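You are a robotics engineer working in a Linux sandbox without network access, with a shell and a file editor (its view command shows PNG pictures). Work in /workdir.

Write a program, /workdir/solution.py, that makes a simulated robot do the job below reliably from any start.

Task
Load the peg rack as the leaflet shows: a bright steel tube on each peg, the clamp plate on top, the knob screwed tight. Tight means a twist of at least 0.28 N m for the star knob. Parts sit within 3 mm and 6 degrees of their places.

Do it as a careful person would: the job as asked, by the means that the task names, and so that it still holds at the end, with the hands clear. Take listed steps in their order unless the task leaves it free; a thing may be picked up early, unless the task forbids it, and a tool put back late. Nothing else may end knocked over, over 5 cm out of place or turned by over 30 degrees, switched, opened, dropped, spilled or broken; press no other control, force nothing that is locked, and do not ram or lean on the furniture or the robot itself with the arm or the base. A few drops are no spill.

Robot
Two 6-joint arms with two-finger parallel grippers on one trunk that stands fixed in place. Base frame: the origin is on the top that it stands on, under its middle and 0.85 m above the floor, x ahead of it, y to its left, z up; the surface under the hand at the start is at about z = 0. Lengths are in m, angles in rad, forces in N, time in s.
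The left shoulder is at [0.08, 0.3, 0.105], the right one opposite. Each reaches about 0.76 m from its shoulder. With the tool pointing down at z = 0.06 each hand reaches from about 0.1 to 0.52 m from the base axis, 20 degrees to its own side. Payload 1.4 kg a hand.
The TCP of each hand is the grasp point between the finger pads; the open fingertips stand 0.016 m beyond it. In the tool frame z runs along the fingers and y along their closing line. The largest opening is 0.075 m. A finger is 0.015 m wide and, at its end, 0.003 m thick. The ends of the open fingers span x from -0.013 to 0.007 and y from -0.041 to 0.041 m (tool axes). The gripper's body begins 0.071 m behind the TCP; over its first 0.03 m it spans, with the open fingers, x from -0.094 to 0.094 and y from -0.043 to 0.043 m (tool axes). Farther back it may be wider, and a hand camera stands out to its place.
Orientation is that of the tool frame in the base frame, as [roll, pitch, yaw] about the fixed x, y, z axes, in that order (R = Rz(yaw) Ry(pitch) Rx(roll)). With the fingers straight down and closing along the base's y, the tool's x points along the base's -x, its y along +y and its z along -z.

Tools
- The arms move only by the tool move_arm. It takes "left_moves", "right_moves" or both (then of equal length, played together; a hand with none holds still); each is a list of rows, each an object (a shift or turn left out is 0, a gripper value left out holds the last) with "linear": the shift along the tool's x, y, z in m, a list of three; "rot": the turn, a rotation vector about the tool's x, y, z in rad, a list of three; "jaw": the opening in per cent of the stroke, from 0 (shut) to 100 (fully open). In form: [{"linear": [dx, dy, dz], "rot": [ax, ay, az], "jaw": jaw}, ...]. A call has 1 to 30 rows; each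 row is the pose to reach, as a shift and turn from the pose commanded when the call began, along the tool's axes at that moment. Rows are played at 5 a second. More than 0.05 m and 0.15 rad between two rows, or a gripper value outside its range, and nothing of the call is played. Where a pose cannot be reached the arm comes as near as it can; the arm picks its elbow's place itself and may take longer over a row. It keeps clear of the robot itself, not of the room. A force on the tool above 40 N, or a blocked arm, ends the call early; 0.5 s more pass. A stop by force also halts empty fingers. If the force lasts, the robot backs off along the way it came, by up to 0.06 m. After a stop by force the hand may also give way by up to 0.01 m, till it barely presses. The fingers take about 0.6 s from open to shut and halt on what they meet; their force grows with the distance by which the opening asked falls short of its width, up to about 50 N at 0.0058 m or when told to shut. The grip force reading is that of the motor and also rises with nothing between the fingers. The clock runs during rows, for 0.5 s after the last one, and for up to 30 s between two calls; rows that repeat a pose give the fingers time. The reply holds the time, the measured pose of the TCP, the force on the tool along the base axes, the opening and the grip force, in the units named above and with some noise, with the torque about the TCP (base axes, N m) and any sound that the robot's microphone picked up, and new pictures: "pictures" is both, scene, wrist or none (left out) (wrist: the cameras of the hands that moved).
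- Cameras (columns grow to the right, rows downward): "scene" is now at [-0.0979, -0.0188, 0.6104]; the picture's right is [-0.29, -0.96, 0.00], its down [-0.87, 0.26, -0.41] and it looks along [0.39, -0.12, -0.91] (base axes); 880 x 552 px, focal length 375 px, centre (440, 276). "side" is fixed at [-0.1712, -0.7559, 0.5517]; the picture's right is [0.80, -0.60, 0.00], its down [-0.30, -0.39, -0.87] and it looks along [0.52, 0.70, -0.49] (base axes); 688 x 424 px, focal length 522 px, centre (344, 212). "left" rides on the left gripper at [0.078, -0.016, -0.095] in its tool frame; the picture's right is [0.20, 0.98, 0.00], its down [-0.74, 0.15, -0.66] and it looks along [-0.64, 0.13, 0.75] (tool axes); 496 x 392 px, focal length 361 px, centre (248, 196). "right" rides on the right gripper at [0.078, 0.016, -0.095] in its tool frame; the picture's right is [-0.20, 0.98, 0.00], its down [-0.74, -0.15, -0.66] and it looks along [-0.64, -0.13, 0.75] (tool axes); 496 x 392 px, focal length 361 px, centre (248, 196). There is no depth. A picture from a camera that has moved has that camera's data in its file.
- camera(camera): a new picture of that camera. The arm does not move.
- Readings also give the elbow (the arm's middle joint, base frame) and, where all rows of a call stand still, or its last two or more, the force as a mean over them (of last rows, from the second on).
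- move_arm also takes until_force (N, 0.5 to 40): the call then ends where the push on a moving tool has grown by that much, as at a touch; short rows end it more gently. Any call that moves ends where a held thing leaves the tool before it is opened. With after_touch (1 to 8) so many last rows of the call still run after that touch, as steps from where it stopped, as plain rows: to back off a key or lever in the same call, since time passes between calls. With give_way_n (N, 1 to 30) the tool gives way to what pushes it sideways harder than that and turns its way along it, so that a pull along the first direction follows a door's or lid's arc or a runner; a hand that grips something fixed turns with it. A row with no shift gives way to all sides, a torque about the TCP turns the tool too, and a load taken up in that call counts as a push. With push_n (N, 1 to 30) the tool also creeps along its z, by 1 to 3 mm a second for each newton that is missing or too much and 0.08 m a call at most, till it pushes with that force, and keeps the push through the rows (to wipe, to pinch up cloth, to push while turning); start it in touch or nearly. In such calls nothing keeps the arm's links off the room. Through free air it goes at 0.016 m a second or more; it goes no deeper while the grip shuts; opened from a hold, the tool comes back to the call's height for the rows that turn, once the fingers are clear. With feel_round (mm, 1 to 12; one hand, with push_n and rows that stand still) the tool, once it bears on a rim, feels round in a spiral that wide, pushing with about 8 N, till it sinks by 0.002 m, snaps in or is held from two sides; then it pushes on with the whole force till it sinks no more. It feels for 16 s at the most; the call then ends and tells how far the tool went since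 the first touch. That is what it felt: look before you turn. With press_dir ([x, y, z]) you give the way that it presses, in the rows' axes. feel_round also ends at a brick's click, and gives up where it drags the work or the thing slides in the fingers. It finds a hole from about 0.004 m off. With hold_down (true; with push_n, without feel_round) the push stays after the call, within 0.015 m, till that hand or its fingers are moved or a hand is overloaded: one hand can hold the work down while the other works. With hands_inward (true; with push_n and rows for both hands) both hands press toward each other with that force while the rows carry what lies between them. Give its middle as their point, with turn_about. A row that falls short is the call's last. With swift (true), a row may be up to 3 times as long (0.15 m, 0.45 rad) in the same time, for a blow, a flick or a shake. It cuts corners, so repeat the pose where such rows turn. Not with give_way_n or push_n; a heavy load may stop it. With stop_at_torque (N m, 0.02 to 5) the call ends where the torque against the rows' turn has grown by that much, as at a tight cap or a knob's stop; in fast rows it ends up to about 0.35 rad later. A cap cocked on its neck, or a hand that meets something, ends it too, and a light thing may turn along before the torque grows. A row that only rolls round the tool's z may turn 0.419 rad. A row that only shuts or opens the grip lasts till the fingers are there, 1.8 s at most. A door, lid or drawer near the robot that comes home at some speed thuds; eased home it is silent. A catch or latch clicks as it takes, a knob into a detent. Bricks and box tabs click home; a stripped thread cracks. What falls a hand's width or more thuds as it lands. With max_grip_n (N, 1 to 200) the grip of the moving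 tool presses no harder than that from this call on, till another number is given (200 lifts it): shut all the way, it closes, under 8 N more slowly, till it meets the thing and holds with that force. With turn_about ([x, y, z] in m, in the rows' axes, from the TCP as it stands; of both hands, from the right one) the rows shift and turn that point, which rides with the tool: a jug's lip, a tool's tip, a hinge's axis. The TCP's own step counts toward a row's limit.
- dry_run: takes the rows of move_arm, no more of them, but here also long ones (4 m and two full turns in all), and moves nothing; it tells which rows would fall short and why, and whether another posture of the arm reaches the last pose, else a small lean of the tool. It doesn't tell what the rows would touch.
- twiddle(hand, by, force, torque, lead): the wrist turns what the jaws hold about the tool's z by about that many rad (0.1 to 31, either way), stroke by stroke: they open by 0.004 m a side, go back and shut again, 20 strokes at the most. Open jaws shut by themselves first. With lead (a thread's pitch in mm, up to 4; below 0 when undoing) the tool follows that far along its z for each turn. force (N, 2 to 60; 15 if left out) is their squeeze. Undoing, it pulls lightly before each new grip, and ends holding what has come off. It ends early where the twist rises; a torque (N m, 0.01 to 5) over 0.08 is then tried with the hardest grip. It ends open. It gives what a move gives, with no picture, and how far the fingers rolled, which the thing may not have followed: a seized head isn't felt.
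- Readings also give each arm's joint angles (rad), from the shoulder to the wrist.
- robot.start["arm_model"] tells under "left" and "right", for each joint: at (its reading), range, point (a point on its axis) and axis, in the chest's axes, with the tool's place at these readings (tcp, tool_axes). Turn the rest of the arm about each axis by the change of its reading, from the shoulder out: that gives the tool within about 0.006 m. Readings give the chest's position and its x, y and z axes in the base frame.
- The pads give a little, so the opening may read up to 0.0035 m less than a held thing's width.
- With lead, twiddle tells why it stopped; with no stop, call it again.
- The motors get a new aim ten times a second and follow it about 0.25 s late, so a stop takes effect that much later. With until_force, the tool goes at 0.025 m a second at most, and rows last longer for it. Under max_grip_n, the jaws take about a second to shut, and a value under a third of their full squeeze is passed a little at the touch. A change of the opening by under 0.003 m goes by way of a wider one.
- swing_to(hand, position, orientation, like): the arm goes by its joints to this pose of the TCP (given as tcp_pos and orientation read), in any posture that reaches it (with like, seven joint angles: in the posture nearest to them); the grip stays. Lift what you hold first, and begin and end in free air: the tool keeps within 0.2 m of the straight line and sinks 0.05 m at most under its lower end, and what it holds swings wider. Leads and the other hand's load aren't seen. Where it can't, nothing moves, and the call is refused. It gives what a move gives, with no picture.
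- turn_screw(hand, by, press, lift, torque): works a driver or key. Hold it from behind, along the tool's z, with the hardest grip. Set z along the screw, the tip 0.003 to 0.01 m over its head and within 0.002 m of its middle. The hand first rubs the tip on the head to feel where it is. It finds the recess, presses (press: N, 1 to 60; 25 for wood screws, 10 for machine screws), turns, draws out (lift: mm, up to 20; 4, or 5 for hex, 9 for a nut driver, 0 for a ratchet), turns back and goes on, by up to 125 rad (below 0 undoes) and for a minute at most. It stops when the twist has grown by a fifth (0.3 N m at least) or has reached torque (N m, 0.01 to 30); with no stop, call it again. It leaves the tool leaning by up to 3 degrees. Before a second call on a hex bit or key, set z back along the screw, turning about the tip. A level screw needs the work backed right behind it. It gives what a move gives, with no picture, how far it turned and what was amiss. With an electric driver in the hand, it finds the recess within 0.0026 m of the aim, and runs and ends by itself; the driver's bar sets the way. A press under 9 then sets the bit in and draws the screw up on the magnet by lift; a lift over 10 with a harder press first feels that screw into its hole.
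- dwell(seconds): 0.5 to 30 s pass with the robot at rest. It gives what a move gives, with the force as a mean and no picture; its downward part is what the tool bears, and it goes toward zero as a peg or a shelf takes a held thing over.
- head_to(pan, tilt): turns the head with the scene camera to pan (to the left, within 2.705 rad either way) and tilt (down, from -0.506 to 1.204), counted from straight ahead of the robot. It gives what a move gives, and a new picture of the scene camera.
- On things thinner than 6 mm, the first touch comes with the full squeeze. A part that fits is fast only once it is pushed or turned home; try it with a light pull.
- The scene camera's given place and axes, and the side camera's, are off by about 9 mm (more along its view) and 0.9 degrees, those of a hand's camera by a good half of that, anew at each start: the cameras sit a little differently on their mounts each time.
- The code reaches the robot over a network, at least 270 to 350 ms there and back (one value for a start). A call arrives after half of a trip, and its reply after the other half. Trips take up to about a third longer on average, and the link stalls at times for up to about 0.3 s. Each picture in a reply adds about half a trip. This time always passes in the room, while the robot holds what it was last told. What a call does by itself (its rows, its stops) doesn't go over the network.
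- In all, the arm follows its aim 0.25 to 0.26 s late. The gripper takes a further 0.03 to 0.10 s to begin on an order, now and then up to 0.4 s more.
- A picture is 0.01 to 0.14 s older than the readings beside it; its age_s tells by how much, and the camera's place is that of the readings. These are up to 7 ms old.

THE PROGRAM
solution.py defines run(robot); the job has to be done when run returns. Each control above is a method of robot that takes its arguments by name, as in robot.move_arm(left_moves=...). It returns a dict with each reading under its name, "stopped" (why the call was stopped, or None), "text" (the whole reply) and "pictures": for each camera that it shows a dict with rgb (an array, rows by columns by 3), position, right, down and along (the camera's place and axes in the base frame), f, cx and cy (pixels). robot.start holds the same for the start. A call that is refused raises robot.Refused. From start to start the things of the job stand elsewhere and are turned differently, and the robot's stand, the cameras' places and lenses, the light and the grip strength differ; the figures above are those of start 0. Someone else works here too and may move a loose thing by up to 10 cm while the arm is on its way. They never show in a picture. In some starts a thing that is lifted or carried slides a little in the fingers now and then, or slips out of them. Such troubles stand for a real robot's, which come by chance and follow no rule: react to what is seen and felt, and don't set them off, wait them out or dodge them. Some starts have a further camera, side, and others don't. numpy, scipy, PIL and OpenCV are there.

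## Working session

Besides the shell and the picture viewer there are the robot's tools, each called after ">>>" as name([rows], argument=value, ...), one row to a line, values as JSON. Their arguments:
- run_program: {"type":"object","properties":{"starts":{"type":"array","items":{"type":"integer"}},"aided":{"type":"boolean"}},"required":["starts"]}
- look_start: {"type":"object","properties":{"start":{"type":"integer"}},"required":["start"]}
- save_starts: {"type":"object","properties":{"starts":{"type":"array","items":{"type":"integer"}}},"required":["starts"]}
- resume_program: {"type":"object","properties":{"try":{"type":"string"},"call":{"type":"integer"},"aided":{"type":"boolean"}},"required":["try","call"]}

Start 0 reads:
time_s: 0.0
left_tcp_pos: [0.3975, 0.2937, 0.1172]
left_orientation: [-3.129, -0.005, -3.138]
left_ft_force: [1.2, 0.4, 0.0]
left_ft_torque: [-0.03, 0.02, -0.01]
left_finger_gap: 0.0751
left_gripper_force: 0.0
left_joint angles: [0.01, 0.433, 0.0, 1.328, 1.386, 1.559, 0.014]
left_elbow: [0.1928, 0.3003, 0.3447]
right_tcp_pos: [0.3978, -0.2941, 0.125]
right_orientation: [3.131, -0.01, 3.136]
right_ft_force: [-1.1, -0.5, 0.8]
right_ft_torque: [0.04, -0.01, -0.03]
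right_finger_gap: 0.0749
right_gripper_force: 0.1
right_joint angles: [0.01, 0.443, 0.0, 1.285, 1.426, 1.56, 0.016]
right_elbow: [0.1944, -0.3016, 0.3451]
chest position: [-0.0, -0.0001, 0.1049]
chest axes: [[1.0, 0.0, 0.0], [0.0, 1.0, 0.0], [0.0, 0.0, 1.0]]
head pan, tilt: [-0.293, 1.148]
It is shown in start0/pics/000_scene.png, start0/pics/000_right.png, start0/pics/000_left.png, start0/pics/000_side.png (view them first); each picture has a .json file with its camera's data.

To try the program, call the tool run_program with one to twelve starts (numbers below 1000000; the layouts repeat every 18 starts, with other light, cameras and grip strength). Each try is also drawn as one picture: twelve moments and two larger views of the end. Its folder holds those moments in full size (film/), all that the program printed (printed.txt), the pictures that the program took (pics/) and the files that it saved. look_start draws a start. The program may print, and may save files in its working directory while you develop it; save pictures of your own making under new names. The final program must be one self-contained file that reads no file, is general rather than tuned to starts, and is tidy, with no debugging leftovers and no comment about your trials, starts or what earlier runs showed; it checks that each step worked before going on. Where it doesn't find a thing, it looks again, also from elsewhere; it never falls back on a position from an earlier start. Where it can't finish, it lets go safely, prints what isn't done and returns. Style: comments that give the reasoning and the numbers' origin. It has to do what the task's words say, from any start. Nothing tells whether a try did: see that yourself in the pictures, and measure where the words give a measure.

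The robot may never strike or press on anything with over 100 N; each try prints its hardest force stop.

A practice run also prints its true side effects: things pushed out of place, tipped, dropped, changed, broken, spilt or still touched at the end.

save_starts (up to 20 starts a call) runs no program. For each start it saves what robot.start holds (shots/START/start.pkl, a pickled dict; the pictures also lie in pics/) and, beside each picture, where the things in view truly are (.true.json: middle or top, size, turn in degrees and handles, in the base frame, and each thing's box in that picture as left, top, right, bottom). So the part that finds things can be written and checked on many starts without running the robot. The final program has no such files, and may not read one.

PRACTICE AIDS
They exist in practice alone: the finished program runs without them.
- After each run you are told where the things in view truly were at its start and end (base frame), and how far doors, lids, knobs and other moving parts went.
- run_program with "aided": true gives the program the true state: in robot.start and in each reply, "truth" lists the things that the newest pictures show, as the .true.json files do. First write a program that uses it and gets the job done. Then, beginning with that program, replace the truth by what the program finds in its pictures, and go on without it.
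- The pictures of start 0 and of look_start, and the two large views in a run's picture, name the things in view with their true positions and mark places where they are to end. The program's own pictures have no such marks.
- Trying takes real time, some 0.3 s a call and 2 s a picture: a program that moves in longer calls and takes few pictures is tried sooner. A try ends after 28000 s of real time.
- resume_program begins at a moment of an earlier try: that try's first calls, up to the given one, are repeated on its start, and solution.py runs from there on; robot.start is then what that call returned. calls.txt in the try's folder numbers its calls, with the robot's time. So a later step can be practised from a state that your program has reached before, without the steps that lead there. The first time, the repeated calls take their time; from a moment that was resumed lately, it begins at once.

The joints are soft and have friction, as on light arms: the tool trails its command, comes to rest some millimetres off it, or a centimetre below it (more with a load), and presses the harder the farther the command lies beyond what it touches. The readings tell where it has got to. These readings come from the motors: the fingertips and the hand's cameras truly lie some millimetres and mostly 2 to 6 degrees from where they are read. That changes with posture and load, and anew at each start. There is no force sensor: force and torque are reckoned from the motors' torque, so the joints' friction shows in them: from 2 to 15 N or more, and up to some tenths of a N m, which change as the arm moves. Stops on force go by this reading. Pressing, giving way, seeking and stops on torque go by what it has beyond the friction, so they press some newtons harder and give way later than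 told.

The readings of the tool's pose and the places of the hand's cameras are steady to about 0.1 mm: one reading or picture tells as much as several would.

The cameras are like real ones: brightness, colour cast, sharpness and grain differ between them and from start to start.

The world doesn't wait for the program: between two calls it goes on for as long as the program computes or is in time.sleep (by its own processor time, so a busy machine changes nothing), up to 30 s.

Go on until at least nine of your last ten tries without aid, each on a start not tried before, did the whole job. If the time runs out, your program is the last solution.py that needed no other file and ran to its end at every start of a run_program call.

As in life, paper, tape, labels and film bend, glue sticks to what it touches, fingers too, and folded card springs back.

```bash
cd /workdir; ls -laR . | head -50; for f in start0/pics/*.json; do echo $f; cat $f; echo; done; nproc; free -g; python3 -c "import cv2, scipy, numpy; print(cv2.__version__, scipy.__version__, numpy.__version__)"
```

```text
.:
total 16
drwxr-xr-x  4 agent agent 4096 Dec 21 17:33 .
drwxr-xr-x 22 root  root  4096 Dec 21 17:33 ..
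drwxr-xr-x  2 agent agent 4096 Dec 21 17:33 pics
drwxr-xr-x  3 agent agent 4096 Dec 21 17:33 start0

./pics:
total 8
drwxr-xr-x 2 agent agent 4096 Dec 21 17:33 .
drwxr-xr-x 4 agent agent 4096 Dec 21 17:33 ..

./start0:
total 12
drwxr-xr-x 3 agent agent 4096 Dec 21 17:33 .
drwxr-xr-x 4 agent agent 4096 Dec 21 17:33 ..
drwxr-xr-x 2 agent agent 4096 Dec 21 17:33 pics

./start0/pics:
total 1552
drwxr-xr-x 2 agent agent   4096 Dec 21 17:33 .
drwxr-xr-x 3 agent agent   4096 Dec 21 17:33 ..
-rw-r--r-- 1 agent agent    198 Jan  1  1970 000_left.json
-rw-r--r-- 1 agent agent 207671 Jan  1  1970 000_left.png
-rw-r--r-- 1 agent agent    200 Jan  1  1970 000_right.json
-rw-r--r-- 1 agent agent 203010 Jan  1  1970 000_right.png
-rw-r--r-- 1 agent agent    201 Jan  1  1970 000_scene.json
-rw-r--r-- 1 agent agent 671405 Jan  1  1970 000_scene.png
-rw-r--r-- 1 agent agent    199 Jan  1  1970 000_side.json
-rw-r--r-- 1 agent agent 477262 Jan  1  1970 000_side.png
start0/pics/000_left.json
{"position": [0.3201, 0.2791, 0.2129], "right": [-0.2071, 0.9783, -0.0086], "down": [0.7426, 0.1629, 0.6496], "along": [0.637, 0.1282, -0.7602], "f": 360.8, "cx": 248.0, "cy": 196.0, "age_s": 0.042}
start0/pics/000_right.json
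{"position": [0.3219, -0.2789, 0.2206], "right": [0.2074, 0.9783, 0.0091], "down": [0.7457, -0.1641, 0.6457], "along": [0.6332, -0.1271, -0.7634], "f": 360.8, "cx": 248.0, "cy": 196.0, "age_s": 0.045}
start0/pics/000_scene.json
{"position": [-0.0979, -0.0188, 0.6104], "right": [-0.2893, -0.9572, 0.0], "down": [-0.8734, 0.2639, -0.4093], "along": [0.3918, -0.1184, -0.9124], "f": 374.8, "cx": 440.0, "cy": 276.0, "age_s": 0.039}
start0/pics/000_side.json
{"position": [-0.1712, -0.7559, 0.5517], "right": [0.7987, -0.6017, 0.0], "down": [-0.2954, -0.3921, -0.8712], "along": [0.5242, 0.6958, -0.4909], "f": 521.6, "cx": 344.0, "cy": 212.0, "age_s": 0.11}
2
               total        used        free      shared  buff/cache   available
Mem:               3           0           3           0           0           3
Swap:              0           0           0
4.12.0 1.16.1 2.3.5
```

View /workdir/start0/pics/000_scene.png

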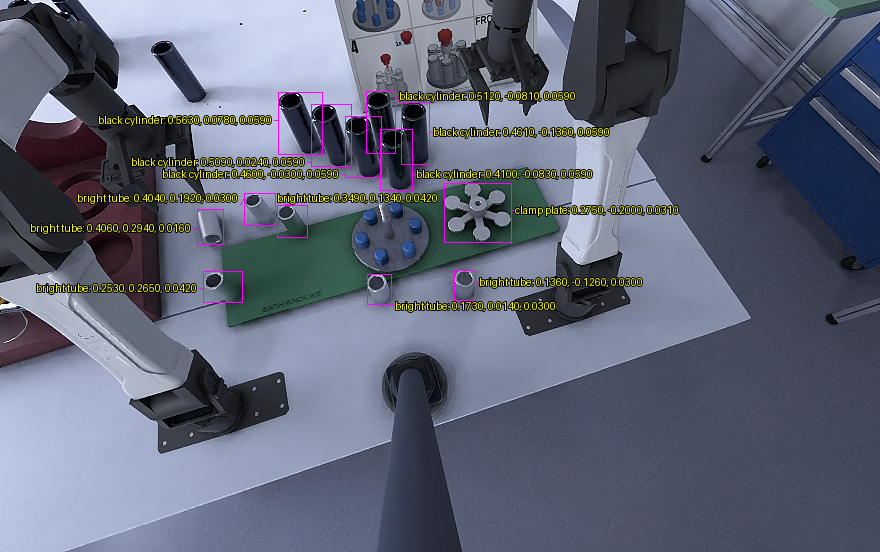

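View /workdir/start0/pics/000_right.png

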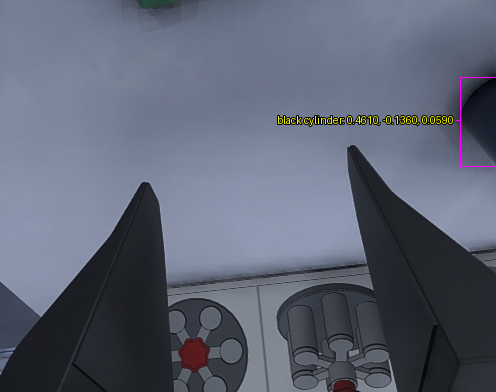

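View /workdir/start0/pics/000_left.png

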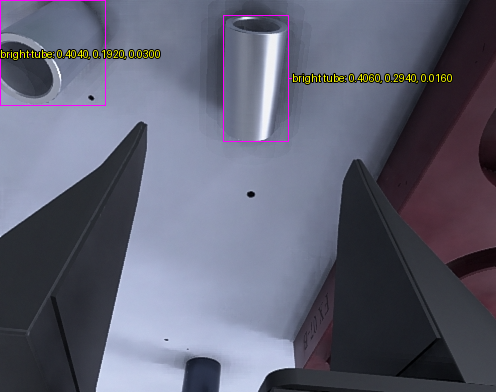

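View /workdir/start0/pics/000_side.png

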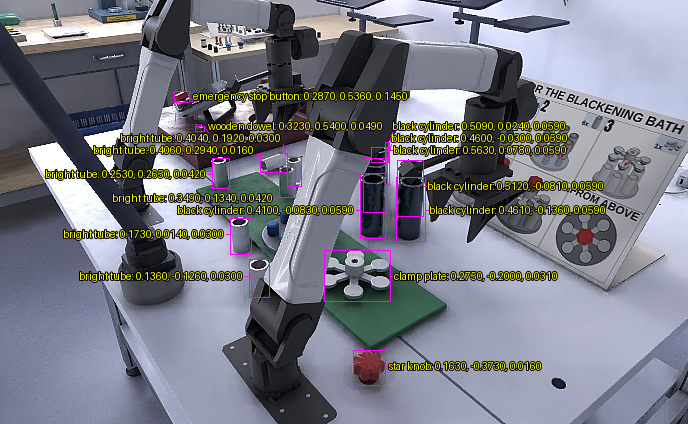

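>>> save_starts(starts=[0,1,2,3,4,5,6,7,8,9,10,11,12,13,14,15,16,17])

```text
shots/0: start.pkl, pics/000_scene.true.json, pics/000_right.true.json, pics/000_left.true.json, pics/000_side.true.json
shots/1: start.pkl, pics/000_scene.true.json, pics/000_right.true.json, pics/000_left.true.json, pics/000_side.true.json
shots/2: start.pkl, pics/000_scene.true.json, pics/000_right.true.json, pics/000_left.true.json, pics/000_side.true.json
shots/3: start.pkl, pics/000_scene.true.json, pics/000_right.true.json, pics/000_left.true.json, pics/000_side.true.json
shots/4: start.pkl, pics/000_scene.true.json, pics/000_right.true.json, pics/000_left.true.json, pics/000_side.true.json
shots/5: start.pkl, pics/000_scene.true.json, pics/000_right.true.json, pics/000_left.true.json, pics/000_side.true.json
shots/6: start.pkl, pics/000_scene.true.json, pics/000_right.true.json, pics/000_left.true.json, pics/000_side.true.json
shots/7: start.pkl, pics/000_scene.true.json, pics/000_right.true.json, pics/000_left.true.json, pics/000_side.true.json
shots/8: start.pkl, pics/000_scene.true.json, pics/000_right.true.json, pics/000_left.true.json, pics/000_side.true.json
shots/9: start.pkl, pics/000_scene.true.json, pics/000_right.true.json, pics/000_left.true.json, pics/000_side.true.json
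shots/10: start.pkl, pics/000_scene.true.json, pics/000_right.true.json, pics/000_left.true.json, pics/000_side.true.json
shots/11: start.pkl, pics/000_scene.true.json, pics/000_right.true.json, pics/000_left.true.json, pics/000_side.true.json
shots/12: start.pkl, pics/000_scene.true.json, pics/000_right.true.json, pics/000_left.true.json, pics/000_side.true.json
shots/13: start.pkl, pics/000_scene.true.json, pics/000_right.true.json, pics/000_left.true.json, pics/000_side.true.json
shots/14: start.pkl, pics/000_scene.true.json, pics/000_right.true.json, pics/000_left.true.json, pics/000_side.true.json
shots/15: start.pkl, pics/000_scene.true.json, pics/000_right.true.json, pics/000_left.true.json, pics/000_side.true.json
shots/16: start.pkl, pics/000_scene.true.json, pics/000_right.true.json, pics/000_left.true.json, pics/000_side.true.json
shots/17: start.pkl, pics/000_scene.true.json, pics/000_right.true.json, pics/000_left.true.json, pics/000_side.true.json
```

```bash
cd /workdir; ls -la shots/0 shots/0/pics; cat shots/0/pics/000_scene.true.json; echo; cat shots/0/pics/000_side.true.json; python3 -c "
import pickle
d=pickle.load(open('shots/0/start.pkl','rb'))
for k,v in d.items():
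    if k=='pictures':
        for c,p in v.items(): print(c,{a:(b if a!='rgb' else b.shape) for a,b in p.items()})
    else: print(k,repr(v))
"
```

```text
shots/0:
total 3436
drwxr-xr-x  3 agent agent    4096 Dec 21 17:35 .
drwxr-xr-x 20 agent agent    4096 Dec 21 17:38 ..
drwxr-xr-x  2 agent agent    4096 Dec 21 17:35 pics
-rw-r--r--  1 agent agent 3504130 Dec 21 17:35 start.pkl

shots/0/pics:
total 1552
drwxr-xr-x 2 agent agent   4096 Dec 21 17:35 .
drwxr-xr-x 3 agent agent   4096 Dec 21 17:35 ..
-rw-r--r-- 1 agent agent    198 Jan  1  1970 000_left.json
-rw-r--r-- 1 agent agent 215056 Jan  1  1970 000_left.png
-rw-r--r-- 1 agent agent   2412 Jan  1  1970 000_left.true.json
-rw-r--r-- 1 agent agent    200 Jan  1  1970 000_right.json
-rw-r--r-- 1 agent agent 211298 Jan  1  1970 000_right.png
-rw-r--r-- 1 agent agent   2387 Jan  1  1970 000_right.true.json
-rw-r--r-- 1 agent agent    201 Jan  1  1970 000_scene.json
-rw-r--r-- 1 agent agent 662259 Jan  1  1970 000_scene.png
-rw-r--r-- 1 agent agent   2734 Jan  1  1970 000_scene.true.json
-rw-r--r-- 1 agent agent    199 Jan  1  1970 000_side.json
-rw-r--r-- 1 agent agent 454011 Jan  1  1970 000_side.png
-rw-r--r-- 1 agent agent   2822 Jan  1  1970 000_side.true.json
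{"time_s": 0.0, "things": [{"name": "bright tube", "centre": [0.406, 0.294, 0.016], "size": [0.031, 0.031, 0.06], "yaw": 98.0, "tilt": 90, "foot_top_z": [-0.006, 0.038], "box": [197, 209, 223, 244]}, {"name": "bright tube", "centre": [0.349, 0.134, 0.042], "size": [0.031, 0.031, 0.06], "yaw": 24.0, "tilt": 0, "foot_top_z": [0.012, 0.072], "box": [277, 205, 307, 237]}, {"name": "bright tube", "centre": [0.404, 0.192, 0.03], "size": [0.031, 0.031, 0.06], "yaw": -31.0, "tilt": 0, "foot_top_z": [0.0, 0.06], "box": [244, 193, 275, 225]}, {"name": "bright tube", "centre": [0.136, -0.126, 0.03], "size": [0.031, 0.031, 0.06], "yaw": -39.0, "tilt": 0, "foot_top_z": [0.0, 0.06], "box": [454, 270, 475, 300]}, {"name": "bright tube", "centre": [0.253, 0.265, 0.042], "size": [0.031, 0.031, 0.06], "yaw": -19.0, "tilt": 0, "foot_top_z": [0.012, 0.072], "box": [203, 271, 242, 302]}, {"name": "bright tube", "centre": [0.173, 0.014, 0.03], "size": [0.031, 0.031, 0.06], "yaw": -85.0, "tilt": 0, "foot_top_z": [0.0, 0.06], "box": [367, 274, 391, 304]}, {"name": "clamp plate", "centre": [0.275, -0.2, 0.031], "size": [0.131, 0.117, 0.038], "yaw": -70.0, "tilt": 0, "foot_top_z": [0.012, 0.05], "box": [444, 183, 511, 242]}, {"name": "star knob", "centre": [0.163, -0.373, 0.016], "size": [0.042, 0.041, 0.032], "yaw": 125.0, "tilt": 0, "foot_top_z": [0.0, 0.032]}, {"name": "black cylinder", "centre": [0.461, -0.136, 0.059], "size": [0.047, 0.047, 0.118], "yaw": 58.0, "tilt": 0, "foot_top_z": [0.0, 0.118], "box": [401, 102, 429, 164]}, {"name": "black cylinder", "centre": [0.41, -0.083, 0.059], "size": [0.047, 0.047, 0.118], "yaw": 21.0, "tilt": 0, "foot_top_z": [0.0, 0.118], "box": [380, 129, 412, 190]}, {"name": "black cylinder", "centre": [0.512, -0.081, 0.059], "size": [0.047, 0.047, 0.118], "yaw":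 95.0, "tilt": 0, "foot_top_z": [0.0, 0.118], "box": [366, 91, 395, 153]}, {"name": "wooden dowel", "centre": [0.323, 0.54, 0.049], "size": [0.022, 0.01, 0.01], "yaw": -55.0, "tilt": 0, "foot_top_z": [0.044, 0.054]}, {"name": "emergency stop button", "centre": [0.287, 0.536, 0.145], "handles": [[0.287, 0.537, 0.146]], "moves": "slides", "axis": [0.24, -0.28, -0.93], "now": 0.0, "shut_open": [0.0, 0.005]}, {"name": "black cylinder", "centre": [0.563, 0.078, 0.059], "size": [0.047, 0.047, 0.118], "yaw": -90.0, "tilt": 0, "foot_top_z": [0.0, 0.118], "box": [278, 92, 322, 154]}, {"name": "black cylinder", "centre": [0.46, -0.03, 0.059], "size": [0.047, 0.047, 0.118], "yaw": -16.0, "tilt": 0, "foot_top_z": [0.0, 0.118], "box": [345, 116, 381, 177]}, {"name": "black cylinder", "centre": [0.509, 0.024, 0.059], "size": [0.047, 0.047, 0.118], "yaw": -53.0, "tilt": 0, "foot_top_z": [0.0, 0.118], "box": [311, 104, 351, 166]}]}
{"time_s": 0.0, "things": [{"name": "bright tube", "centre": [0.406, 0.294, 0.016], "size": [0.031, 0.031, 0.06], "yaw": 98.0, "tilt": 90, "foot_top_z": [-0.006, 0.038], "box": [260, 153, 287, 172]}, {"name": "bright tube", "centre": [0.349, 0.134, 0.042], "size": [0.031, 0.031, 0.06], "yaw": 24.0, "tilt": 0, "foot_top_z": [0.012, 0.072], "box": [279, 167, 295, 197]}, {"name": "bright tube", "centre": [0.404, 0.192, 0.03], "size": [0.031, 0.031, 0.06], "yaw": -31.0, "tilt": 0, "foot_top_z": [0.0, 0.06], "box": [287, 157, 301, 186]}, {"name": "bright tube", "centre": [0.136, -0.126, 0.03], "size": [0.031, 0.031, 0.06], "yaw": -39.0, "tilt": 0, "foot_top_z": [0.0, 0.06], "box": [249, 259, 269, 297]}, {"name": "bright tube", "centre": [0.253, 0.265, 0.042], "size": [0.031, 0.031, 0.06], "yaw": -19.0, "tilt": 0, "foot_top_z": [0.012, 0.072], "box": [212, 158, 229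, 188]}, {"name": "bright tube", "centre": [0.173, 0.014, 0.03], "size": [0.031, 0.031, 0.06], "yaw": -85.0, "tilt": 0, "foot_top_z": [0.0, 0.06], "box": [230, 218, 251, 254]}, {"name": "clamp plate", "centre": [0.275, -0.2, 0.031], "size": [0.131, 0.117, 0.038], "yaw": -70.0, "tilt": 0, "foot_top_z": [0.012, 0.05], "box": [324, 250, 390, 301]}, {"name": "star knob", "centre": [0.163, -0.373, 0.016], "size": [0.042, 0.041, 0.032], "yaw": 125.0, "tilt": 0, "foot_top_z": [0.0, 0.032], "box": [353, 350, 385, 385]}, {"name": "black cylinder", "centre": [0.461, -0.136, 0.059], "size": [0.047, 0.047, 0.118], "yaw": 58.0, "tilt": 0, "foot_top_z": [0.0, 0.118], "box": [396, 177, 425, 241]}, {"name": "black cylinder", "centre": [0.41, -0.083, 0.059], "size": [0.047, 0.047, 0.118], "yaw": 21.0, "tilt": 0, "foot_top_z": [0.0, 0.118], "box": [360, 173, 385, 238]}, {"name": "black cylinder", "centre": [0.512, -0.081, 0.059], "size": [0.047, 0.047, 0.118], "yaw": 95.0, "tilt": 0, "foot_top_z": [0.0, 0.118], "box": [397, 160, 423, 216]}, {"name": "wooden dowel", "centre": [0.323, 0.54, 0.049], "size": [0.022, 0.01, 0.01], "yaw": -55.0, "tilt": 0, "foot_top_z": [0.044, 0.054], "box": [195, 126, 204, 131]}, {"name": "emergency stop button", "centre": [0.287, 0.536, 0.145], "handles": [[0.287, 0.537, 0.146]], "moves": "slides", "axis": [0.24, -0.28, -0.93], "now": 0.0, "shut_open": [0.0, 0.005], "box": [174, 91, 189, 102]}, {"name": "black cylinder", "centre": [0.563, 0.078, 0.059], "size": [0.047, 0.047, 0.118], "yaw": -90.0, "tilt": 0, "foot_top_z": [0.0, 0.118], "box": [385, 142, 389, 184]}, {"name": "black cylinder", "centre": [0.46, -0.03, 0.059], "size": [0.047, 0.047, 0.118], "yaw": -16.0, "tilt": 0, "foot_top_z": [0.0, 0.118], "box": [363, 158, 387, 212]}, {"name": "black cylinder",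 "centre": [0.509, 0.024, 0.059], "size": [0.047, 0.047, 0.118], "yaw": -53.0, "tilt": 0, "foot_top_z": [0.0, 0.118], "box": [371, 147, 388, 162]}]}stopped None
text 'time_s: 0.0\nleft_tcp_pos: [0.3975, 0.2937, 0.1172]\nleft_orientation: [-3.129, -0.005, -3.138]\nleft_ft_force: [1.2, 0.4, 0.0]\nleft_ft_torque: [-0.03, 0.02, -0.01]\nleft_finger_gap: 0.0751\nleft_gripper_force: 0.0\nleft_joint angles: [0.01, 0.433, 0.0, 1.328, 1.386, 1.559, 0.014]\nleft_elbow: [0.1928, 0.3003, 0.3447]\nright_tcp_pos: [0.3978, -0.2941, 0.125]\nright_orientation: [3.131, -0.01, 3.136]\nright_ft_force: [-1.1, -0.5, 0.8]\nright_ft_torque: [0.04, -0.01, -0.03]\nright_finger_gap: 0.0749\nright_gripper_force: 0.1\nright_joint angles: [0.01, 0.443, 0.0, 1.285, 1.426, 1.56, 0.016]\nright_elbow: [0.1944, -0.3016, 0.3451]\nchest position: [-0.0, -0.0001, 0.1049]\nchest axes: [[1.0, 0.0, 0.0], [0.0, 1.0, 0.0], [0.0, 0.0, 1.0]]\nhead pan, tilt: [-0.293, 1.148]'
time_s 0.0
left_tcp_pos [0.3975, 0.2937, 0.1172]
left_orientation [-3.129, -0.005, -3.138]
left_ft_force [1.2, 0.4, 0.0]
left_ft_torque [-0.03, 0.02, -0.01]
left_finger_gap 0.0751
left_gripper_force 0.0
left_joint angles [0.01, 0.433, 0.0, 1.328, 1.386, 1.559, 0.014]
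left_elbow [0.1928, 0.3003, 0.3447]
right_tcp_pos [0.3978, -0.2941, 0.125]
right_orientation [3.131, -0.01, 3.136]
right_ft_force [-1.1, -0.5, 0.8]
right_ft_torque [0.04, -0.01, -0.03]
right_finger_gap 0.0749
right_gripper_force 0.1
right_joint angles [0.01, 0.443, 0.0, 1.285, 1.426, 1.56, 0.016]
right_elbow [0.1944, -0.3016, 0.3451]
chest position [-0.0, -0.0001, 0.1049]
chest axes [[1.0, 0.0, 0.0], [0.0, 1.0, 0.0], [0.0, 0.0, 1.0]]
head pan, tilt [-0.293, 1.148]
scene {'position': array([-0.0979, -0.0188,  0.6104]), 'right': array([-0.2893, -0.9572,  0.    ]), 'down': array([-0.8734,  0.2639, -0.4093]), 'along': array([ 0.3918, -0.1184, -0.9124]), 'f': 374.8, 'cx': 440.0, 'cy': 276.0, 'age_s': 0.039, 'rgb': (552, 880, 3)}
right {'position': array([ 0.3219, -0.2789,  0.2206]), 'right': array([0.2074, 0.9783, 0.0091]), 'down': array([ 0.7457, -0.1641,  0.6457]), 'along': array([ 0.6332, -0.1271, -0.7634]), 'f': 360.8, 'cx': 248.0, 'cy': 196.0, 'age_s': 0.045, 'rgb': (392, 496, 3)}
left {'position': array([0.3201, 0.2791, 0.2129]), 'right': array([-0.2071,  0.9783, -0.0086]), 'down': array([0.7426, 0.1629, 0.6496]), 'along': array([ 0.637 ,  0.1282, -0.7602]), 'f': 360.8, 'cx': 248.0, 'cy': 196.0, 'age_s': 0.042, 'rgb': (392, 496, 3)}
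side {'position': array([-0.1712, -0.7559,  0.5517]), 'right': array([ 0.7987, -0.6017,  0.    ]), 'down': array([-0.2954, -0.3921, -0.8712]), 'along': array([ 0.5242,  0.6958, -0.4909]), 'f': 521.6, 'cx': 344.0, 'cy': 212.0, 'age_s': 0.11, 'rgb': (424, 688, 3)}
arm_model {'left': {'at': [0.01082, 0.43319, 0.0, 1.32837, 1.38579, 1.55893, 0.01449], 'range': [[-2.58309, 3.01942], [-1.53589, 2.05949], [0.0, 0.0], [0.03491, 3.05433], [-1.53589, 1.53589], [0.03491, 3.10669], [-2.05949, 2.05949]], 'point': [[0.06, 0.3, -0.0409], [0.08, 0.2998, 0.0], [0.08, 0.2998, 0.0], [0.1908, 0.2986, 0.2396], [0.4427, 0.2958, 0.2521], [0.4818, 0.2954, 0.1779], [0.4421, 0.2954, 0.1428]], 'axis': [[0.0, 0.0, -1.0], [0.0109, 0.9999, 0.0], [0.0, 0.0, 0.0], [0.0109, 0.9999, 0.0], [0.0109, 0.9999, 0.0], [0.9999, -0.0109, -0.0057], [0.0058, 0.0117, 0.9999]], 'slides': [False, False, False, False, False, False, False], 'tcp': [0.3973, 0.2937, 0.0121], 'tool_axes': [[-1.0, -0.0036, 0.0059], [-0.0036, 0.9999, -0.0117], [-0.0058, -0.0117, -0.9999]]}, 'right': {'at': [0.0103, 0.44244, 0.0, 1.28404, 1.42524, 1.55998, 0.01518], 'range': [[-2.58309, 3.01942], [-1.53589, 2.05949], [0.0, 0.0], [0.03491, 3.05433], [-1.53589, 1.53589], [0.03491, 3.10669], [-2.05949, 2.05949]], 'point': [[0.06, -0.3, -0.0409], [0.08, -0.2998, 0.0], [0.08, -0.2998, 0.0], [0.193, -0.2986, 0.2386], [0.4444, -0.296, 0.2599], [0.4831, -0.2956, 0.1855], [0.4432, -0.2957, 0.1506]], 'axis': [[0.0, 0.0, 1.0], [-0.0103, 0.9999, 0.0], [0.0, 0.0, 0.0], [-0.0103, 0.9999, 0.0], [-0.0103, 0.9999, 0.0], [-0.9999, -0.0103, 0.0102], [-0.0104, 0.0107, -0.9999]], 'slides': [False, False, False, False, False, False, False], 'tcp': [0.3979, -0.294, 0.02], 'tool_axes': [[-0.9999, 0.0048, 0.0104], [0.0049, 0.9999, 0.0107], [-0.0104, 0.0107, -0.9999]]}}
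```

```bash
cd /workdir; mkdir -p dev; cat > dev/summ.py <<'E'
import json,pickle,glob
for s in range(18):
    d=pickle.load(open(f'shots/{s}/start.pkl','rb'))
    t=json.load(open(f'shots/{s}/pics/000_scene.true.json'))
    print('==',s,list(d['pictures']),d['head pan, tilt'],d['chest position'],d['pictures']['scene']['position'],d['pictures']['scene']['f'],d['pictures']['left']['f'],d['left_tcp_pos'],d['right_tcp_pos'])
    for x in t['things']:
        if x['name'] in('bright tube','clamp plate','star knob'):
            print('  ',x['name'],x['centre'],x['size'],x['yaw'],x['tilt'],'box' in x)
    print('   other:',[(x['name'],x['centre'][:2]) for x in t['things'] if x['name'] not in('bright tube','clamp plate','star knob')])
E
python3 dev/summ.py
```

```text
== 0 ['scene', 'right', 'left', 'side'] [-0.293, 1.148] [-0.0, -0.0001, 0.1049] [-0.0979 -0.0188  0.6104] 374.8 360.8 [0.3975, 0.2937, 0.1172] [0.3978, -0.2941, 0.125]
   bright tube [0.406, 0.294, 0.016] [0.031, 0.031, 0.06] 98.0 90 True
   bright tube [0.349, 0.134, 0.042] [0.031, 0.031, 0.06] 24.0 0 True
   bright tube [0.404, 0.192, 0.03] [0.031, 0.031, 0.06] -31.0 0 True
   bright tube [0.136, -0.126, 0.03] [0.031, 0.031, 0.06] -39.0 0 True
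   bright tube [0.253, 0.265, 0.042] [0.031, 0.031, 0.06] -19.0 0 True
   bright tube [0.173, 0.014, 0.03] [0.031, 0.031, 0.06] -85.0 0 True
   clamp plate [0.275, -0.2, 0.031] [0.131, 0.117, 0.038] -70.0 0 True
   star knob [0.163, -0.373, 0.016] [0.042, 0.041, 0.032] 125.0 0 False
   other: [('black cylinder', [0.461, -0.136]), ('black cylinder', [0.41, -0.083]), ('black cylinder', [0.512, -0.081]), ('wooden dowel', [0.323, 0.54]), ('emergency stop button', [0.287, 0.536]), ('black cylinder', [0.563, 0.078]), ('black cylinder', [0.46, -0.03]), ('black cylinder', [0.509, 0.024])]
== 1 ['scene', 'right', 'left', 'side'] [-0.072, 0.901] [0.0001, 0.0001, 0.1051] [-0.0767 -0.0059  0.629 ] 370.7 360.8 [0.3978, 0.2947, 0.1285] [0.3971, -0.2949, 0.1318]
   bright tube [0.381, 0.001, 0.03] [0.031, 0.031, 0.06] -71.0 0 True
   bright tube [0.293, 0.035, 0.042] [0.031, 0.031, 0.06] 124.0 0 True
   bright tube [0.142, -0.05, 0.03] [0.031, 0.031, 0.06] 128.0 0 True
   bright tube [0.148, 0.094, 0.016] [0.031, 0.031, 0.06] -155.0 90 True
   bright tube [0.413, 0.139, 0.03] [0.031, 0.031, 0.06] 81.0 0 True
   bright tube [0.224, 0.209, 0.03] [0.031, 0.031, 0.06] 171.0 0 True
   clamp plate [0.275, -0.3, 0.031] [0.131, 0.117, 0.038] -70.0 0 True
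   star knob [0.139, -0.389, 0.016] [0.042, 0.041, 0.032] -56.0 0 False
   other: [('black cylinder', [0.461, -0.236]), ('loose back film margin', [0.423, 0.401]), ('black cylinder', [0.41, -0.183]), ('black cylinder', [0.512, -0.181]), ('emergency stop button', [0.287, 0.436]), ('wooden dowel', [0.323, 0.44]), ('black cylinder', [0.46, -0.13]), ('teach pendant', [0.379, 0.522])]
== 2 ['scene', 'right', 'left', 'side'] [-0.15, 1.077] [0.0002, 0.0002, 0.105] [-0.0901 -0.0106  0.6153] 457.4 360.8 [0.3984, 0.2933, 0.119] [0.3058, -0.2946, 0.1268]
   bright tube [0.357, 0.02, 0.016] [0.031, 0.031, 0.06] 92.0 90 True
   bright tube [0.325, 0.161, 0.03] [0.031, 0.031, 0.06] 47.0 0 True
   bright tube [0.263, 0.021, 0.042] [0.031, 0.031, 0.06] 66.0 0 True
   bright tube [0.25, 0.237, 0.03] [0.031, 0.031, 0.06] 39.0 0 True
   bright tube [0.175, -0.017, 0.042] [0.031, 0.031, 0.06] 134.0 0 True
   bright tube [0.128, 0.053, 0.03] [0.031, 0.031, 0.06] -16.0 0 True
   clamp plate [0.262, -0.292, 0.031] [0.131, 0.117, 0.038] 6.0 0 True
   star knob [0.232, -0.413, 0.028] [0.042, 0.041, 0.032] 12.0 0 True
   other: [('black cylinder', [0.411, -0.236]), ('black cylinder', [0.36, -0.183]), ('black cylinder', [0.462, -0.181]), ('wooden dowel', [0.273, 0.44]), ('black cylinder', [0.41, -0.13]), ('peg rack', [0.225, -0.13]), ('green kit board', [0.225, -0.13]), ('red fixture board', [0.428, 0.494])]
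== 3 ['scene', 'right', 'left', 'side'] [-0.058, 1.061] [-0.0002, -0.0001, 0.1052] [-0.0882 -0.0042  0.6165] 431.0 360.8 [0.3975, 0.2941, 0.1184] [0.3978, -0.2944, 0.1254]
   bright tube [0.136, 0.185, 0.016] [0.031, 0.031, 0.06] -92.0 90 True
   bright tube [0.191, 0.327, 0.016] [0.031, 0.031, 0.06] 14.0 90 True
   bright tube [0.284, 0.188, 0.042] [0.031, 0.031, 0.06] -152.0 0 True
   bright tube [0.401, 0.205, 0.03] [0.031, 0.031, 0.06] -139.0 0 True
   bright tube [0.153, 0.117, 0.03] [0.031, 0.031, 0.06] 20.0 0 True
   bright tube [0.389, 0.145, 0.03] [0.031, 0.031, 0.06] 4.0 0 True
   clamp plate [0.318, -0.203, 0.031] [0.131, 0.117, 0.038] 177.0 0 True
   star knob [0.186, -0.358, 0.016] [0.042, 0.041, 0.032] 135.0 0 True
   other: [('black cylinder', [0.461, -0.136]), ('black cylinder', [0.41, -0.083]), ('black cylinder', [0.512, -0.081]), ('emergency stop button', [0.287, 0.536]), ('black cylinder', [0.563, 0.078]), ('black cylinder', [0.46, -0.03]), ('black cylinder', [0.509, 0.024]), ('peg rack', [0.275, -0.03])]
== 4 ['scene', 'right', 'left', 'side'] [-0.234, 0.956] [-0.0001, -0.0001, 0.105] [-0.0826 -0.0185  0.6244] 399.1 360.8 [0.3977, 0.2932, 0.1175] [0.3983, -0.2947, 0.1246]
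   bright tube [0.387, 0.138, 0.03] [0.031, 0.031, 0.06] -143.0 0 True
   bright tube [0.136, -0.158, 0.03] [0.031, 0.031, 0.06] 171.0 0 True
   bright tube [0.38, 0.241, 0.03] [0.031, 0.031, 0.06] 115.0 0 True
   bright tube [0.146, 0.053, 0.016] [0.031, 0.031, 0.06] 97.0 90 True
   bright tube [0.397, -0.054, 0.03] [0.031, 0.031, 0.06] 17.0 0 True
   bright tube [0.33, 0.047, 0.042] [0.031, 0.031, 0.06] -89.0 0 True
   clamp plate [0.328, -0.384, 0.026] [0.131, 0.117, 0.038] -90.0 8 True
   star knob [0.178, -0.387, 0.019] [0.042, 0.041, 0.032] 42.0 64 False
   other: [('black cylinder', [0.461, -0.186]), ('black cylinder', [0.41, -0.133]), ('black cylinder', [0.512, -0.131]), ('black cylinder', [0.46, -0.08]), ('peg rack', [0.275, -0.08]), ('teach pendant', [0.379, 0.572]), ('green kit board', [0.275, -0.08]), ('red fixture board', [0.478, 0.544])]
== 5 ['scene', 'right', 'left', 'side'] [0.005, 1.096] [-0.0, -0.0, 0.1049] [-9.09e-02  4.00e-04  6.14e-01] 350.5 360.8 [0.3963, 0.2941, 0.114] [0.3982, -0.295, 0.1246]
   bright tube [0.172, 0.193, 0.03] [0.031, 0.031, 0.06] 123.0 0 True
   bright tube [0.147, -0.033, 0.03] [0.031, 0.031, 0.06] -179.0 0 True
   bright tube [0.396, 0.24, 0.03] [0.031, 0.031, 0.06] 12.0 0 True
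   bright tube [0.417, 0.123, 0.03] [0.031, 0.031, 0.06] -177.0 0 True
   bright tube [0.153, 0.025, 0.03] [0.031, 0.031, 0.06] -144.0 0 True
   bright tube [0.253, 0.33, 0.03] [0.031, 0.031, 0.06] -38.0 0 True
   clamp plate [0.204, -0.196, 0.028] [0.131, 0.117, 0.038] 1.0 9 True
   star knob [0.33, -0.187, 0.028] [0.042, 0.041, 0.032] -57.0 0 True
   other: [('black cylinder', [0.461, -0.136]), ('loose back film margin', [0.423, 0.501]), ('black cylinder', [0.41, -0.083]), ('black cylinder', [0.512, -0.081]), ('emergency stop button', [0.287, 0.536]), ('black cylinder', [0.563, 0.078]), ('black cylinder', [0.46, -0.03]), ('black cylinder', [0.509, 0.024])]
== 6 ['scene', 'right', 'left', 'side'] [0.216, 1.185] [-0.0001, -0.0001, 0.1051] [-0.0995  0.0133  0.6082] 420.7 360.8 [0.3975, 0.2941, 0.1176] [0.3975, -0.2942, 0.125]
   bright tube [0.201, 0.509, 0.03] [0.031, 0.031, 0.06] -89.0 0 True
   bright tube [0.151, 0.458, 0.03] [0.031, 0.031, 0.06] -58.0 0 True
   bright tube [0.383, 0.242, 0.03] [0.031, 0.031, 0.06] -112.0 0 True
   bright tube [0.324, 0.358, 0.042] [0.031, 0.031, 0.06] 62.0 0 True
   bright tube [0.287, 0.538, 0.03] [0.031, 0.031, 0.06] 158.0 0 True
   bright tube [0.309, 0.445, 0.042] [0.031, 0.031, 0.06] -134.0 0 True
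   clamp plate [0.164, -0.002, 0.026] [0.131, 0.117, 0.038] 130.0 8 True
   star knob [0.209, -0.183, 0.016] [0.042, 0.041, 0.032] -3.0 0 True
   other: [('black cylinder', [0.509, 0.224]), ('black cylinder', [0.46, 0.17]), ('black cylinder', [0.563, 0.278]), ('black cylinder', [0.41, 0.117]), ('peg rack', [0.275, 0.17]), ('green kit board', [0.275, 0.17]), ('black cylinder', [0.512, 0.119]), ('black cylinder', [0.461, 0.064])]
== 7 ['scene', 'right', 'left', 'side'] [0.065, 1.182] [-0.0001, 0.0003, 0.105] [-0.098   0.004   0.6084] 449.9 360.8 [0.3974, 0.2942, 0.1081] [0.3979, -0.2952, 0.1247]
   bright tube [0.354, 0.161, 0.016] [0.031, 0.031, 0.06] -87.0 90 True
   bright tube [0.265, 0.313, 0.042] [0.031, 0.031, 0.06] 8.0 0 True
   bright tube [0.301, 0.377, 0.03] [0.031, 0.031, 0.06] -32.0 0 True
   bright tube [0.108, -0.105, 0.03] [0.031, 0.031, 0.06] -49.0 0 True
   bright tube [0.112, 0.155, 0.016] [0.031, 0.031, 0.06] 101.0 90 True
   bright tube [0.101, 0.092, 0.03] [0.031, 0.031, 0.06] -114.0 0 True
   clamp plate [0.225, -0.15, 0.031] [0.131, 0.117, 0.038] -70.0 0 True
   star knob [0.182, -0.33, 0.016] [0.042, 0.041, 0.032] 72.0 0 True
   other: [('black cylinder', [0.513, 0.128]), ('black cylinder', [0.411, -0.086]), ('black cylinder', [0.459, 0.074]), ('bath rack leaflet', [0.646, -0.218]), ('black cylinder', [0.36, -0.033]), ('black cylinder', [0.462, -0.031]), ('black cylinder', [0.41, 0.02]), ('wooden dowel', [0.273, 0.59])]
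== 8 ['scene', 'right', 'left', 'side'] [-0.075, 0.871] [-0.0001, -0.0002, 0.1051] [-0.0748 -0.0064  0.6315] 346.7 360.8 [0.397, 0.294, 0.1166] [0.3985, -0.2937, 0.1246]
   bright tube [0.378, 0.109, 0.03] [0.031, 0.031, 0.06] 87.0 0 True
   bright tube [0.143, 0.162, 0.03] [0.031, 0.031, 0.06] 2.0 0 True
   bright tube [0.198, 0.213, 0.042] [0.031, 0.031, 0.06] -50.0 0 True
   bright tube [0.399, 0.198, 0.03] [0.031, 0.031, 0.06] 125.0 0 True
   bright tube [0.275, 0.096, 0.042] [0.031, 0.031, 0.06] -178.0 0 True
   bright tube [0.167, -0.048, 0.03] [0.031, 0.031, 0.06] 130.0 0 True
   clamp plate [0.345, -0.204, 0.028] [0.131, 0.117, 0.038] -1.0 9 True
   star knob [0.296, -0.382, 0.016] [0.042, 0.041, 0.032] -161.0 0 True
   other: [('black cylinder', [0.461, -0.136]), ('black cylinder', [0.41, -0.083]), ('black cylinder', [0.512, -0.081]), ('wooden dowel', [0.323, 0.54]), ('emergency stop button', [0.287, 0.536]), ('black cylinder', [0.563, 0.078]), ('black cylinder', [0.46, -0.03]), ('black cylinder', [0.509, 0.024])]
== 9 ['scene', 'right', 'left', 'side'] [-0.876, 1.103] [-0.0, 0.0001, 0.105] [-0.116  -0.0527  0.6136] 344.2 360.8 [0.3964, 0.295, 0.1397] [0.3984, -0.2941, 0.1248]
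   bright tube [0.405, -0.211, 0.03] [0.031, 0.031, 0.06] -23.0 0 True
   bright tube [0.333, -0.074, 0.016] [0.031, 0.031, 0.06] -177.0 90 True
   bright tube [0.224, -0.077, 0.03] [0.031, 0.031, 0.06] -28.0 0 True
   bright tube [0.389, -0.391, 0.03] [0.031, 0.031, 0.06] 19.0 0 True
   bright tube [0.142, -0.184, 0.03] [0.031, 0.031, 0.06] 40.0 0 True
   bright tube [0.175, -0.275, 0.03] [0.031, 0.031, 0.06] 149.0 0 True
   clamp plate [0.165, -0.595, 0.026] [0.131, 0.117, 0.038] 95.0 8 True
   star knob [0.287, -0.77, 0.021] [0.042, 0.041, 0.032] 8.0 90 True
   other: [('teach pendant', [0.379, 0.222]), ('black cylinder', [0.509, -0.376]), ('loose front film margin', [0.283, 0.211]), ('black cylinder', [0.46, -0.43]), ('black cylinder', [0.563, -0.322]), ('red fixture board', [0.478, 0.194]), ('emergency stop button', [0.287, 0.136]), ('loose back film margin', [0.423, 0.101])]
== 10 ['scene', 'right', 'left', 'side'] [-0.501, 1.134] [0.0, 0.0, 0.1051] [-0.102  -0.0318  0.6114] 341.5 360.8 [0.3976, 0.2948, 0.1349] [0.3973, -0.2943, 0.1253]
   bright tube [0.218, -0.094, 0.03] [0.031, 0.031, 0.06] 84.0 0 True
   bright tube [0.281, -0.563, 0.042] [0.031, 0.031, 0.06] 13.0 0 True
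   bright tube [0.162, -0.145, 0.03] [0.031, 0.031, 0.06] -62.0 0 True
   bright tube [0.407, -0.318, 0.016] [0.031, 0.031, 0.06] -91.0 90 True
   bright tube [0.396, -0.146, 0.016] [0.031, 0.031, 0.06] -7.0 90 True
   bright tube [0.416, -0.192, 0.03] [0.031, 0.031, 0.06] 132.0 0 True
   clamp plate [0.168, -0.605, 0.027] [0.131, 0.117, 0.038] -175.0 8 True
   star knob [0.298, -0.776, 0.016] [0.042, 0.041, 0.032] 101.0 0 True
   other: [('teach pendant', [0.379, 0.222]), ('black cylinder', [0.509, -0.376]), ('loose front film margin', [0.283, 0.211]), ('black cylinder', [0.46, -0.43]), ('red fixture board', [0.478, 0.194]), ('black cylinder', [0.563, -0.322]), ('emergency stop button', [0.287, 0.136]), ('loose back film margin', [0.423, 0.101])]
== 11 ['scene', 'right', 'left', 'side'] [0.244, 1.035] [0.0001, 0.0001, 0.1051] [-0.079   0.0206  0.6023] 411.3 360.8 [0.3986, 0.2938, 0.1184] [0.398, -0.2936, 0.1256]
   bright tube [0.403, 0.071, 0.03] [0.031, 0.031, 0.06] 7.0 0 True
   bright tube [0.167, 0.306, 0.016] [0.031, 0.031, 0.06] 43.0 90 True
   bright tube [0.142, 0.217, 0.03] [0.031, 0.031, 0.06] 28.0 0 True
   bright tube [0.295, 0.333, 0.016] [0.031, 0.031, 0.06] 4.0 90 True
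   bright tube [0.407, 0.265, 0.03] [0.031, 0.031, 0.06] -66.0 0 True
   bright tube [0.167, 0.127, 0.03] [0.031, 0.031, 0.06] 158.0 0 True
   clamp plate [0.312, -0.199, 0.031] [0.131, 0.117, 0.038] -178.0 0 True
   star knob [0.166, -0.095, 0.016] [0.042, 0.041, 0.032] 173.0 0 True
   other: [('black cylinder', [0.461, -0.136]), ('black cylinder', [0.41, -0.083]), ('black cylinder', [0.512, -0.081]), ('wooden dowel', [0.323, 0.54]), ('emergency stop button', [0.287, 0.536]), ('black cylinder', [0.563, 0.078]), ('black cylinder', [0.46, -0.03]), ('black cylinder', [0.509, 0.024])]
== 12 ['scene', 'right', 'left', 'side'] [-0.171, 0.96] [-0.0001, -0.0002, 0.1049] [-0.0817 -0.0135  0.6241] 414.7 360.8 [0.3975, 0.2944, 0.1179] [0.3976, -0.2951, 0.1257]
   bright tube [0.373, 0.038, 0.03] [0.031, 0.031, 0.06] 58.0 0 True
   bright tube [0.165, 0.02, 0.03] [0.031, 0.031, 0.06] 149.0 0 True
   bright tube [0.198, 0.227, 0.03] [0.031, 0.031, 0.06] 161.0 0 True
   bright tube [0.335, 0.224, 0.03] [0.031, 0.031, 0.06] -168.0 0 True
   bright tube [0.178, 0.136, 0.03] [0.031, 0.031, 0.06] 38.0 0 True
   bright tube [0.407, 0.097, 0.03] [0.031, 0.031, 0.06] -102.0 0 True
   clamp plate [0.216, -0.333, 0.031] [0.131, 0.117, 0.038] 33.0 0 True
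   star knob [0.239, -0.501, 0.016] [0.042, 0.041, 0.032] -69.0 0 True
   other: [('black cylinder', [0.461, -0.236]), ('loose back film margin', [0.423, 0.401]), ('black cylinder', [0.41, -0.183]), ('black cylinder', [0.512, -0.181]), ('wooden dowel', [0.323, 0.44]), ('emergency stop button', [0.287, 0.436]), ('black cylinder', [0.46, -0.13]), ('teach pendant', [0.379, 0.522])]
== 13 ['scene', 'right', 'left', 'side'] [-0.164, 1.042] [-0.0, -0.0001, 0.105] [-0.0875 -0.012   0.6179] 357.3 360.8 [0.3984, 0.2939, 0.1176] [0.3971, -0.2939, 0.1256]
   bright tube [0.373, 0.134, 0.03] [0.031, 0.031, 0.06] 149.0 0 True
   bright tube [0.163, -0.271, 0.03] [0.031, 0.031, 0.06] -56.0 0 True
   bright tube [0.416, 0.004, 0.03] [0.031, 0.031, 0.06] 12.0 0 True
   bright tube [0.151, 0.019, 0.016] [0.031, 0.031, 0.06] 93.0 90 True
   bright tube [0.208, 0.228, 0.03] [0.031, 0.031, 0.06] -3.0 0 True
   bright tube [0.299, 0.231, 0.03] [0.031, 0.031, 0.06] -177.0 0 True
   clamp plate [0.328, -0.375, 0.031] [0.131, 0.117, 0.038] 150.0 0 True
   star knob [0.142, -0.134, 0.016] [0.042, 0.041, 0.032] 46.0 0 True
   other: [('black cylinder', [0.461, -0.236]), ('loose back film margin', [0.423, 0.401]), ('black cylinder', [0.41, -0.183]), ('black cylinder', [0.512, -0.181]), ('wooden dowel', [0.323, 0.44]), ('emergency stop button', [0.287, 0.436]), ('black cylinder', [0.46, -0.13]), ('teach pendant', [0.379, 0.522])]
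== 14 ['scene', 'right', 'left', 'side'] [-0.024, 0.956] [0.0, 0.0, 0.1048] [-0.0804 -0.002   0.6244] 382.6 360.8 [0.3975, 0.2931, 0.118] [0.3979, -0.2941, 0.1253]
   bright tube [0.161, 0.185, 0.042] [0.031, 0.031, 0.06] 16.0 0 True
   bright tube [0.363, 0.209, 0.03] [0.031, 0.031, 0.06] -57.0 0 True
   bright tube [0.128, 0.176, 0.03] [0.031, 0.031, 0.06] 161.0 0 True
   bright tube [0.27, 0.439, 0.016] [0.031, 0.031, 0.06] 179.0 90 True
   bright tube [0.175, 0.406, 0.03] [0.031, 0.031, 0.06] -100.0 0 False
   bright tube [0.302, 0.315, 0.042] [0.031, 0.031, 0.06] 2.0 0 True
   clamp plate [0.278, -0.239, 0.026] [0.131, 0.117, 0.038] 87.0 8 True
   star knob [0.111, -0.106, 0.016] [0.042, 0.041, 0.032] 10.0 0 True
   other: [('black cylinder', [0.513, 0.178]), ('black cylinder', [0.459, 0.124]), ('black cylinder', [0.41, 0.07]), ('black cylinder', [0.411, -0.036]), ('black cylinder', [0.36, 0.017]), ('black cylinder', [0.462, 0.019]), ('peg rack', [0.225, 0.07]), ('green kit board', [0.225, 0.07])]
== 15 ['scene', 'right', 'left', 'side'] [-0.003, 1.105] [-0.0001, -0.0001, 0.1049] [-9.160e-02 -2.000e-04  6.134e-01] 367.1 360.8 [0.3973, 0.2939, 0.1181] [0.3981, -0.294, 0.1249]
   bright tube [0.382, 0.049, 0.03] [0.031, 0.031, 0.06] 81.0 0 True
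   bright tube [0.315, 0.259, 0.03] [0.031, 0.031, 0.06] 110.0 0 True
   bright tube [0.152, 0.12, 0.03] [0.031, 0.031, 0.06] -57.0 0 True
   bright tube [0.346, 0.121, 0.042] [0.031, 0.031, 0.06] -131.0 0 True
   bright tube [0.139, 0.003, 0.03] [0.031, 0.031, 0.06] -25.0 0 True
   bright tube [0.405, 0.134, 0.03] [0.031, 0.031, 0.06] 158.0 0 True
   clamp plate [0.275, -0.25, 0.031] [0.131, 0.117, 0.038] -70.0 0 True
   star knob [0.331, -0.382, 0.028] [0.042, 0.041, 0.032] 158.0 0 True
   other: [('black cylinder', [0.461, -0.186]), ('black cylinder', [0.41, -0.133]), ('black cylinder', [0.512, -0.131]), ('emergency stop button', [0.287, 0.486]), ('black cylinder', [0.46, -0.08]), ('peg rack', [0.275, -0.08]), ('teach pendant', [0.379, 0.572]), ('green kit board', [0.275, -0.08])]
== 16 ['scene', 'right', 'left', 'side'] [-0.112, 0.932] [-0.0, -0.0001, 0.1048] [-0.0792 -0.0091  0.6264] 450.1 360.8 [0.398, 0.2944, 0.1245] [0.398, -0.2944, 0.1247]
   bright tube [0.289, 0.227, 0.042] [0.031, 0.031, 0.06] 162.0 0 True
   bright tube [0.168, -0.064, 0.03] [0.031, 0.031, 0.06] 10.0 0 True
   bright tube [0.14, -0.013, 0.03] [0.031, 0.031, 0.06] 178.0 0 True
   bright tube [0.152, 0.087, 0.016] [0.031, 0.031, 0.06] 89.0 90 True
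   bright tube [0.262, 0.17, 0.042] [0.031, 0.031, 0.06] -151.0 0 True
   bright tube [0.219, 0.263, 0.042] [0.031, 0.031, 0.06] -95.0 0 True
   clamp plate [0.33, -0.208, 0.031] [0.131, 0.117, 0.038] 89.0 0 True
   star knob [0.196, -0.198, 0.028] [0.042, 0.041, 0.032] -19.0 0 True
   other: [('black cylinder', [0.461, -0.136]), ('black cylinder', [0.41, -0.083]), ('black cylinder', [0.512, -0.081]), ('emergency stop button', [0.287, 0.536]), ('black cylinder', [0.563, 0.078]), ('black cylinder', [0.46, -0.03]), ('black cylinder', [0.509, 0.024]), ('peg rack', [0.275, -0.03])]
== 17 ['scene', 'right', 'left', 'side'] [-0.157, 1.108] [-0.0001, -0.0001, 0.1052] [-0.0926 -0.0106  0.6131] 452.2 360.8 [0.398, 0.2944, 0.1173] [0.3972, -0.2945, 0.1248]
   bright tube [0.177, 0.183, 0.03] [0.031, 0.031, 0.06] 25.0 0 True
   bright tube [0.389, 0.137, 0.03] [0.031, 0.031, 0.06] -50.0 0 True
   bright tube [0.406, 0.206, 0.03] [0.031, 0.031, 0.06] 116.0 0 True
   bright tube [0.166, 0.032, 0.03] [0.031, 0.031, 0.06] -64.0 0 True
   bright tube [0.261, 0.32, 0.016] [0.031, 0.031, 0.06] -1.0 90 True
   bright tube [0.149, 0.105, 0.016] [0.031, 0.031, 0.06] 87.0 90 True
   clamp plate [0.275, -0.2, 0.031] [0.131, 0.117, 0.038] -70.0 0 True
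   star knob [0.307, -0.327, 0.028] [0.042, 0.041, 0.032] -164.0 0 True
   other: [('black cylinder', [0.461, -0.136]), ('black cylinder', [0.41, -0.083]), ('black cylinder', [0.512, -0.081]), ('wooden dowel', [0.323, 0.54]), ('emergency stop button', [0.287, 0.536]), ('black cylinder', [0.563, 0.078]), ('black cylinder', [0.46, -0.03]), ('black cylinder', [0.509, 0.024])]
```

```bash
cd /workdir; cat > dev/mont.py <<'E'
import sys,cv2,numpy as np
def mont(files,out,cols=2,scale=1.0):
    ims=[cv2.imread(f) if isinstance(f,str) else f for f in files]
    ims=[cv2.resize(i,None,fx=scale,fy=scale,interpolation=cv2.INTER_CUBIC if scale>1 else cv2.INTER_AREA) for i in ims]
    h=max(i.shape[0] for i in ims);w=max(i.shape[1] for i in ims)
    rows=(len(ims)+cols-1)//cols
    M=np.zeros((rows*h,cols*w,3),np.uint8)
    for k,i in enumerate(ims):
        M[k//cols*h:k//cols*h+i.shape[0],k%cols*w:k%cols*w+i.shape[1]]=i
    cv2.imwrite(out,M)
if __name__=='__main__':
    mont(sys.argv[4:],sys.argv[1],int(sys.argv[2]),float(sys.argv[3]))
E
mkdir -p v; python3 dev/mont.py v/a.png 2 1 shots/{1,2,3,4,5,6}/pics/000_scene.png;  python3 dev/mont.py v/b.png 2 1 shots/{7,8,9,10,11,14}/pics/000_scene.png
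python3 - <<'E'
import cv2
a=cv2.imread('shots/0/pics/000_side.png')[70:300,480:688]
cv2.imwrite('v/c.png',cv2.resize(a,None,fx=4,fy=4,interpolation=cv2.INTER_CUBIC))
E
```

```text
(no output)
```

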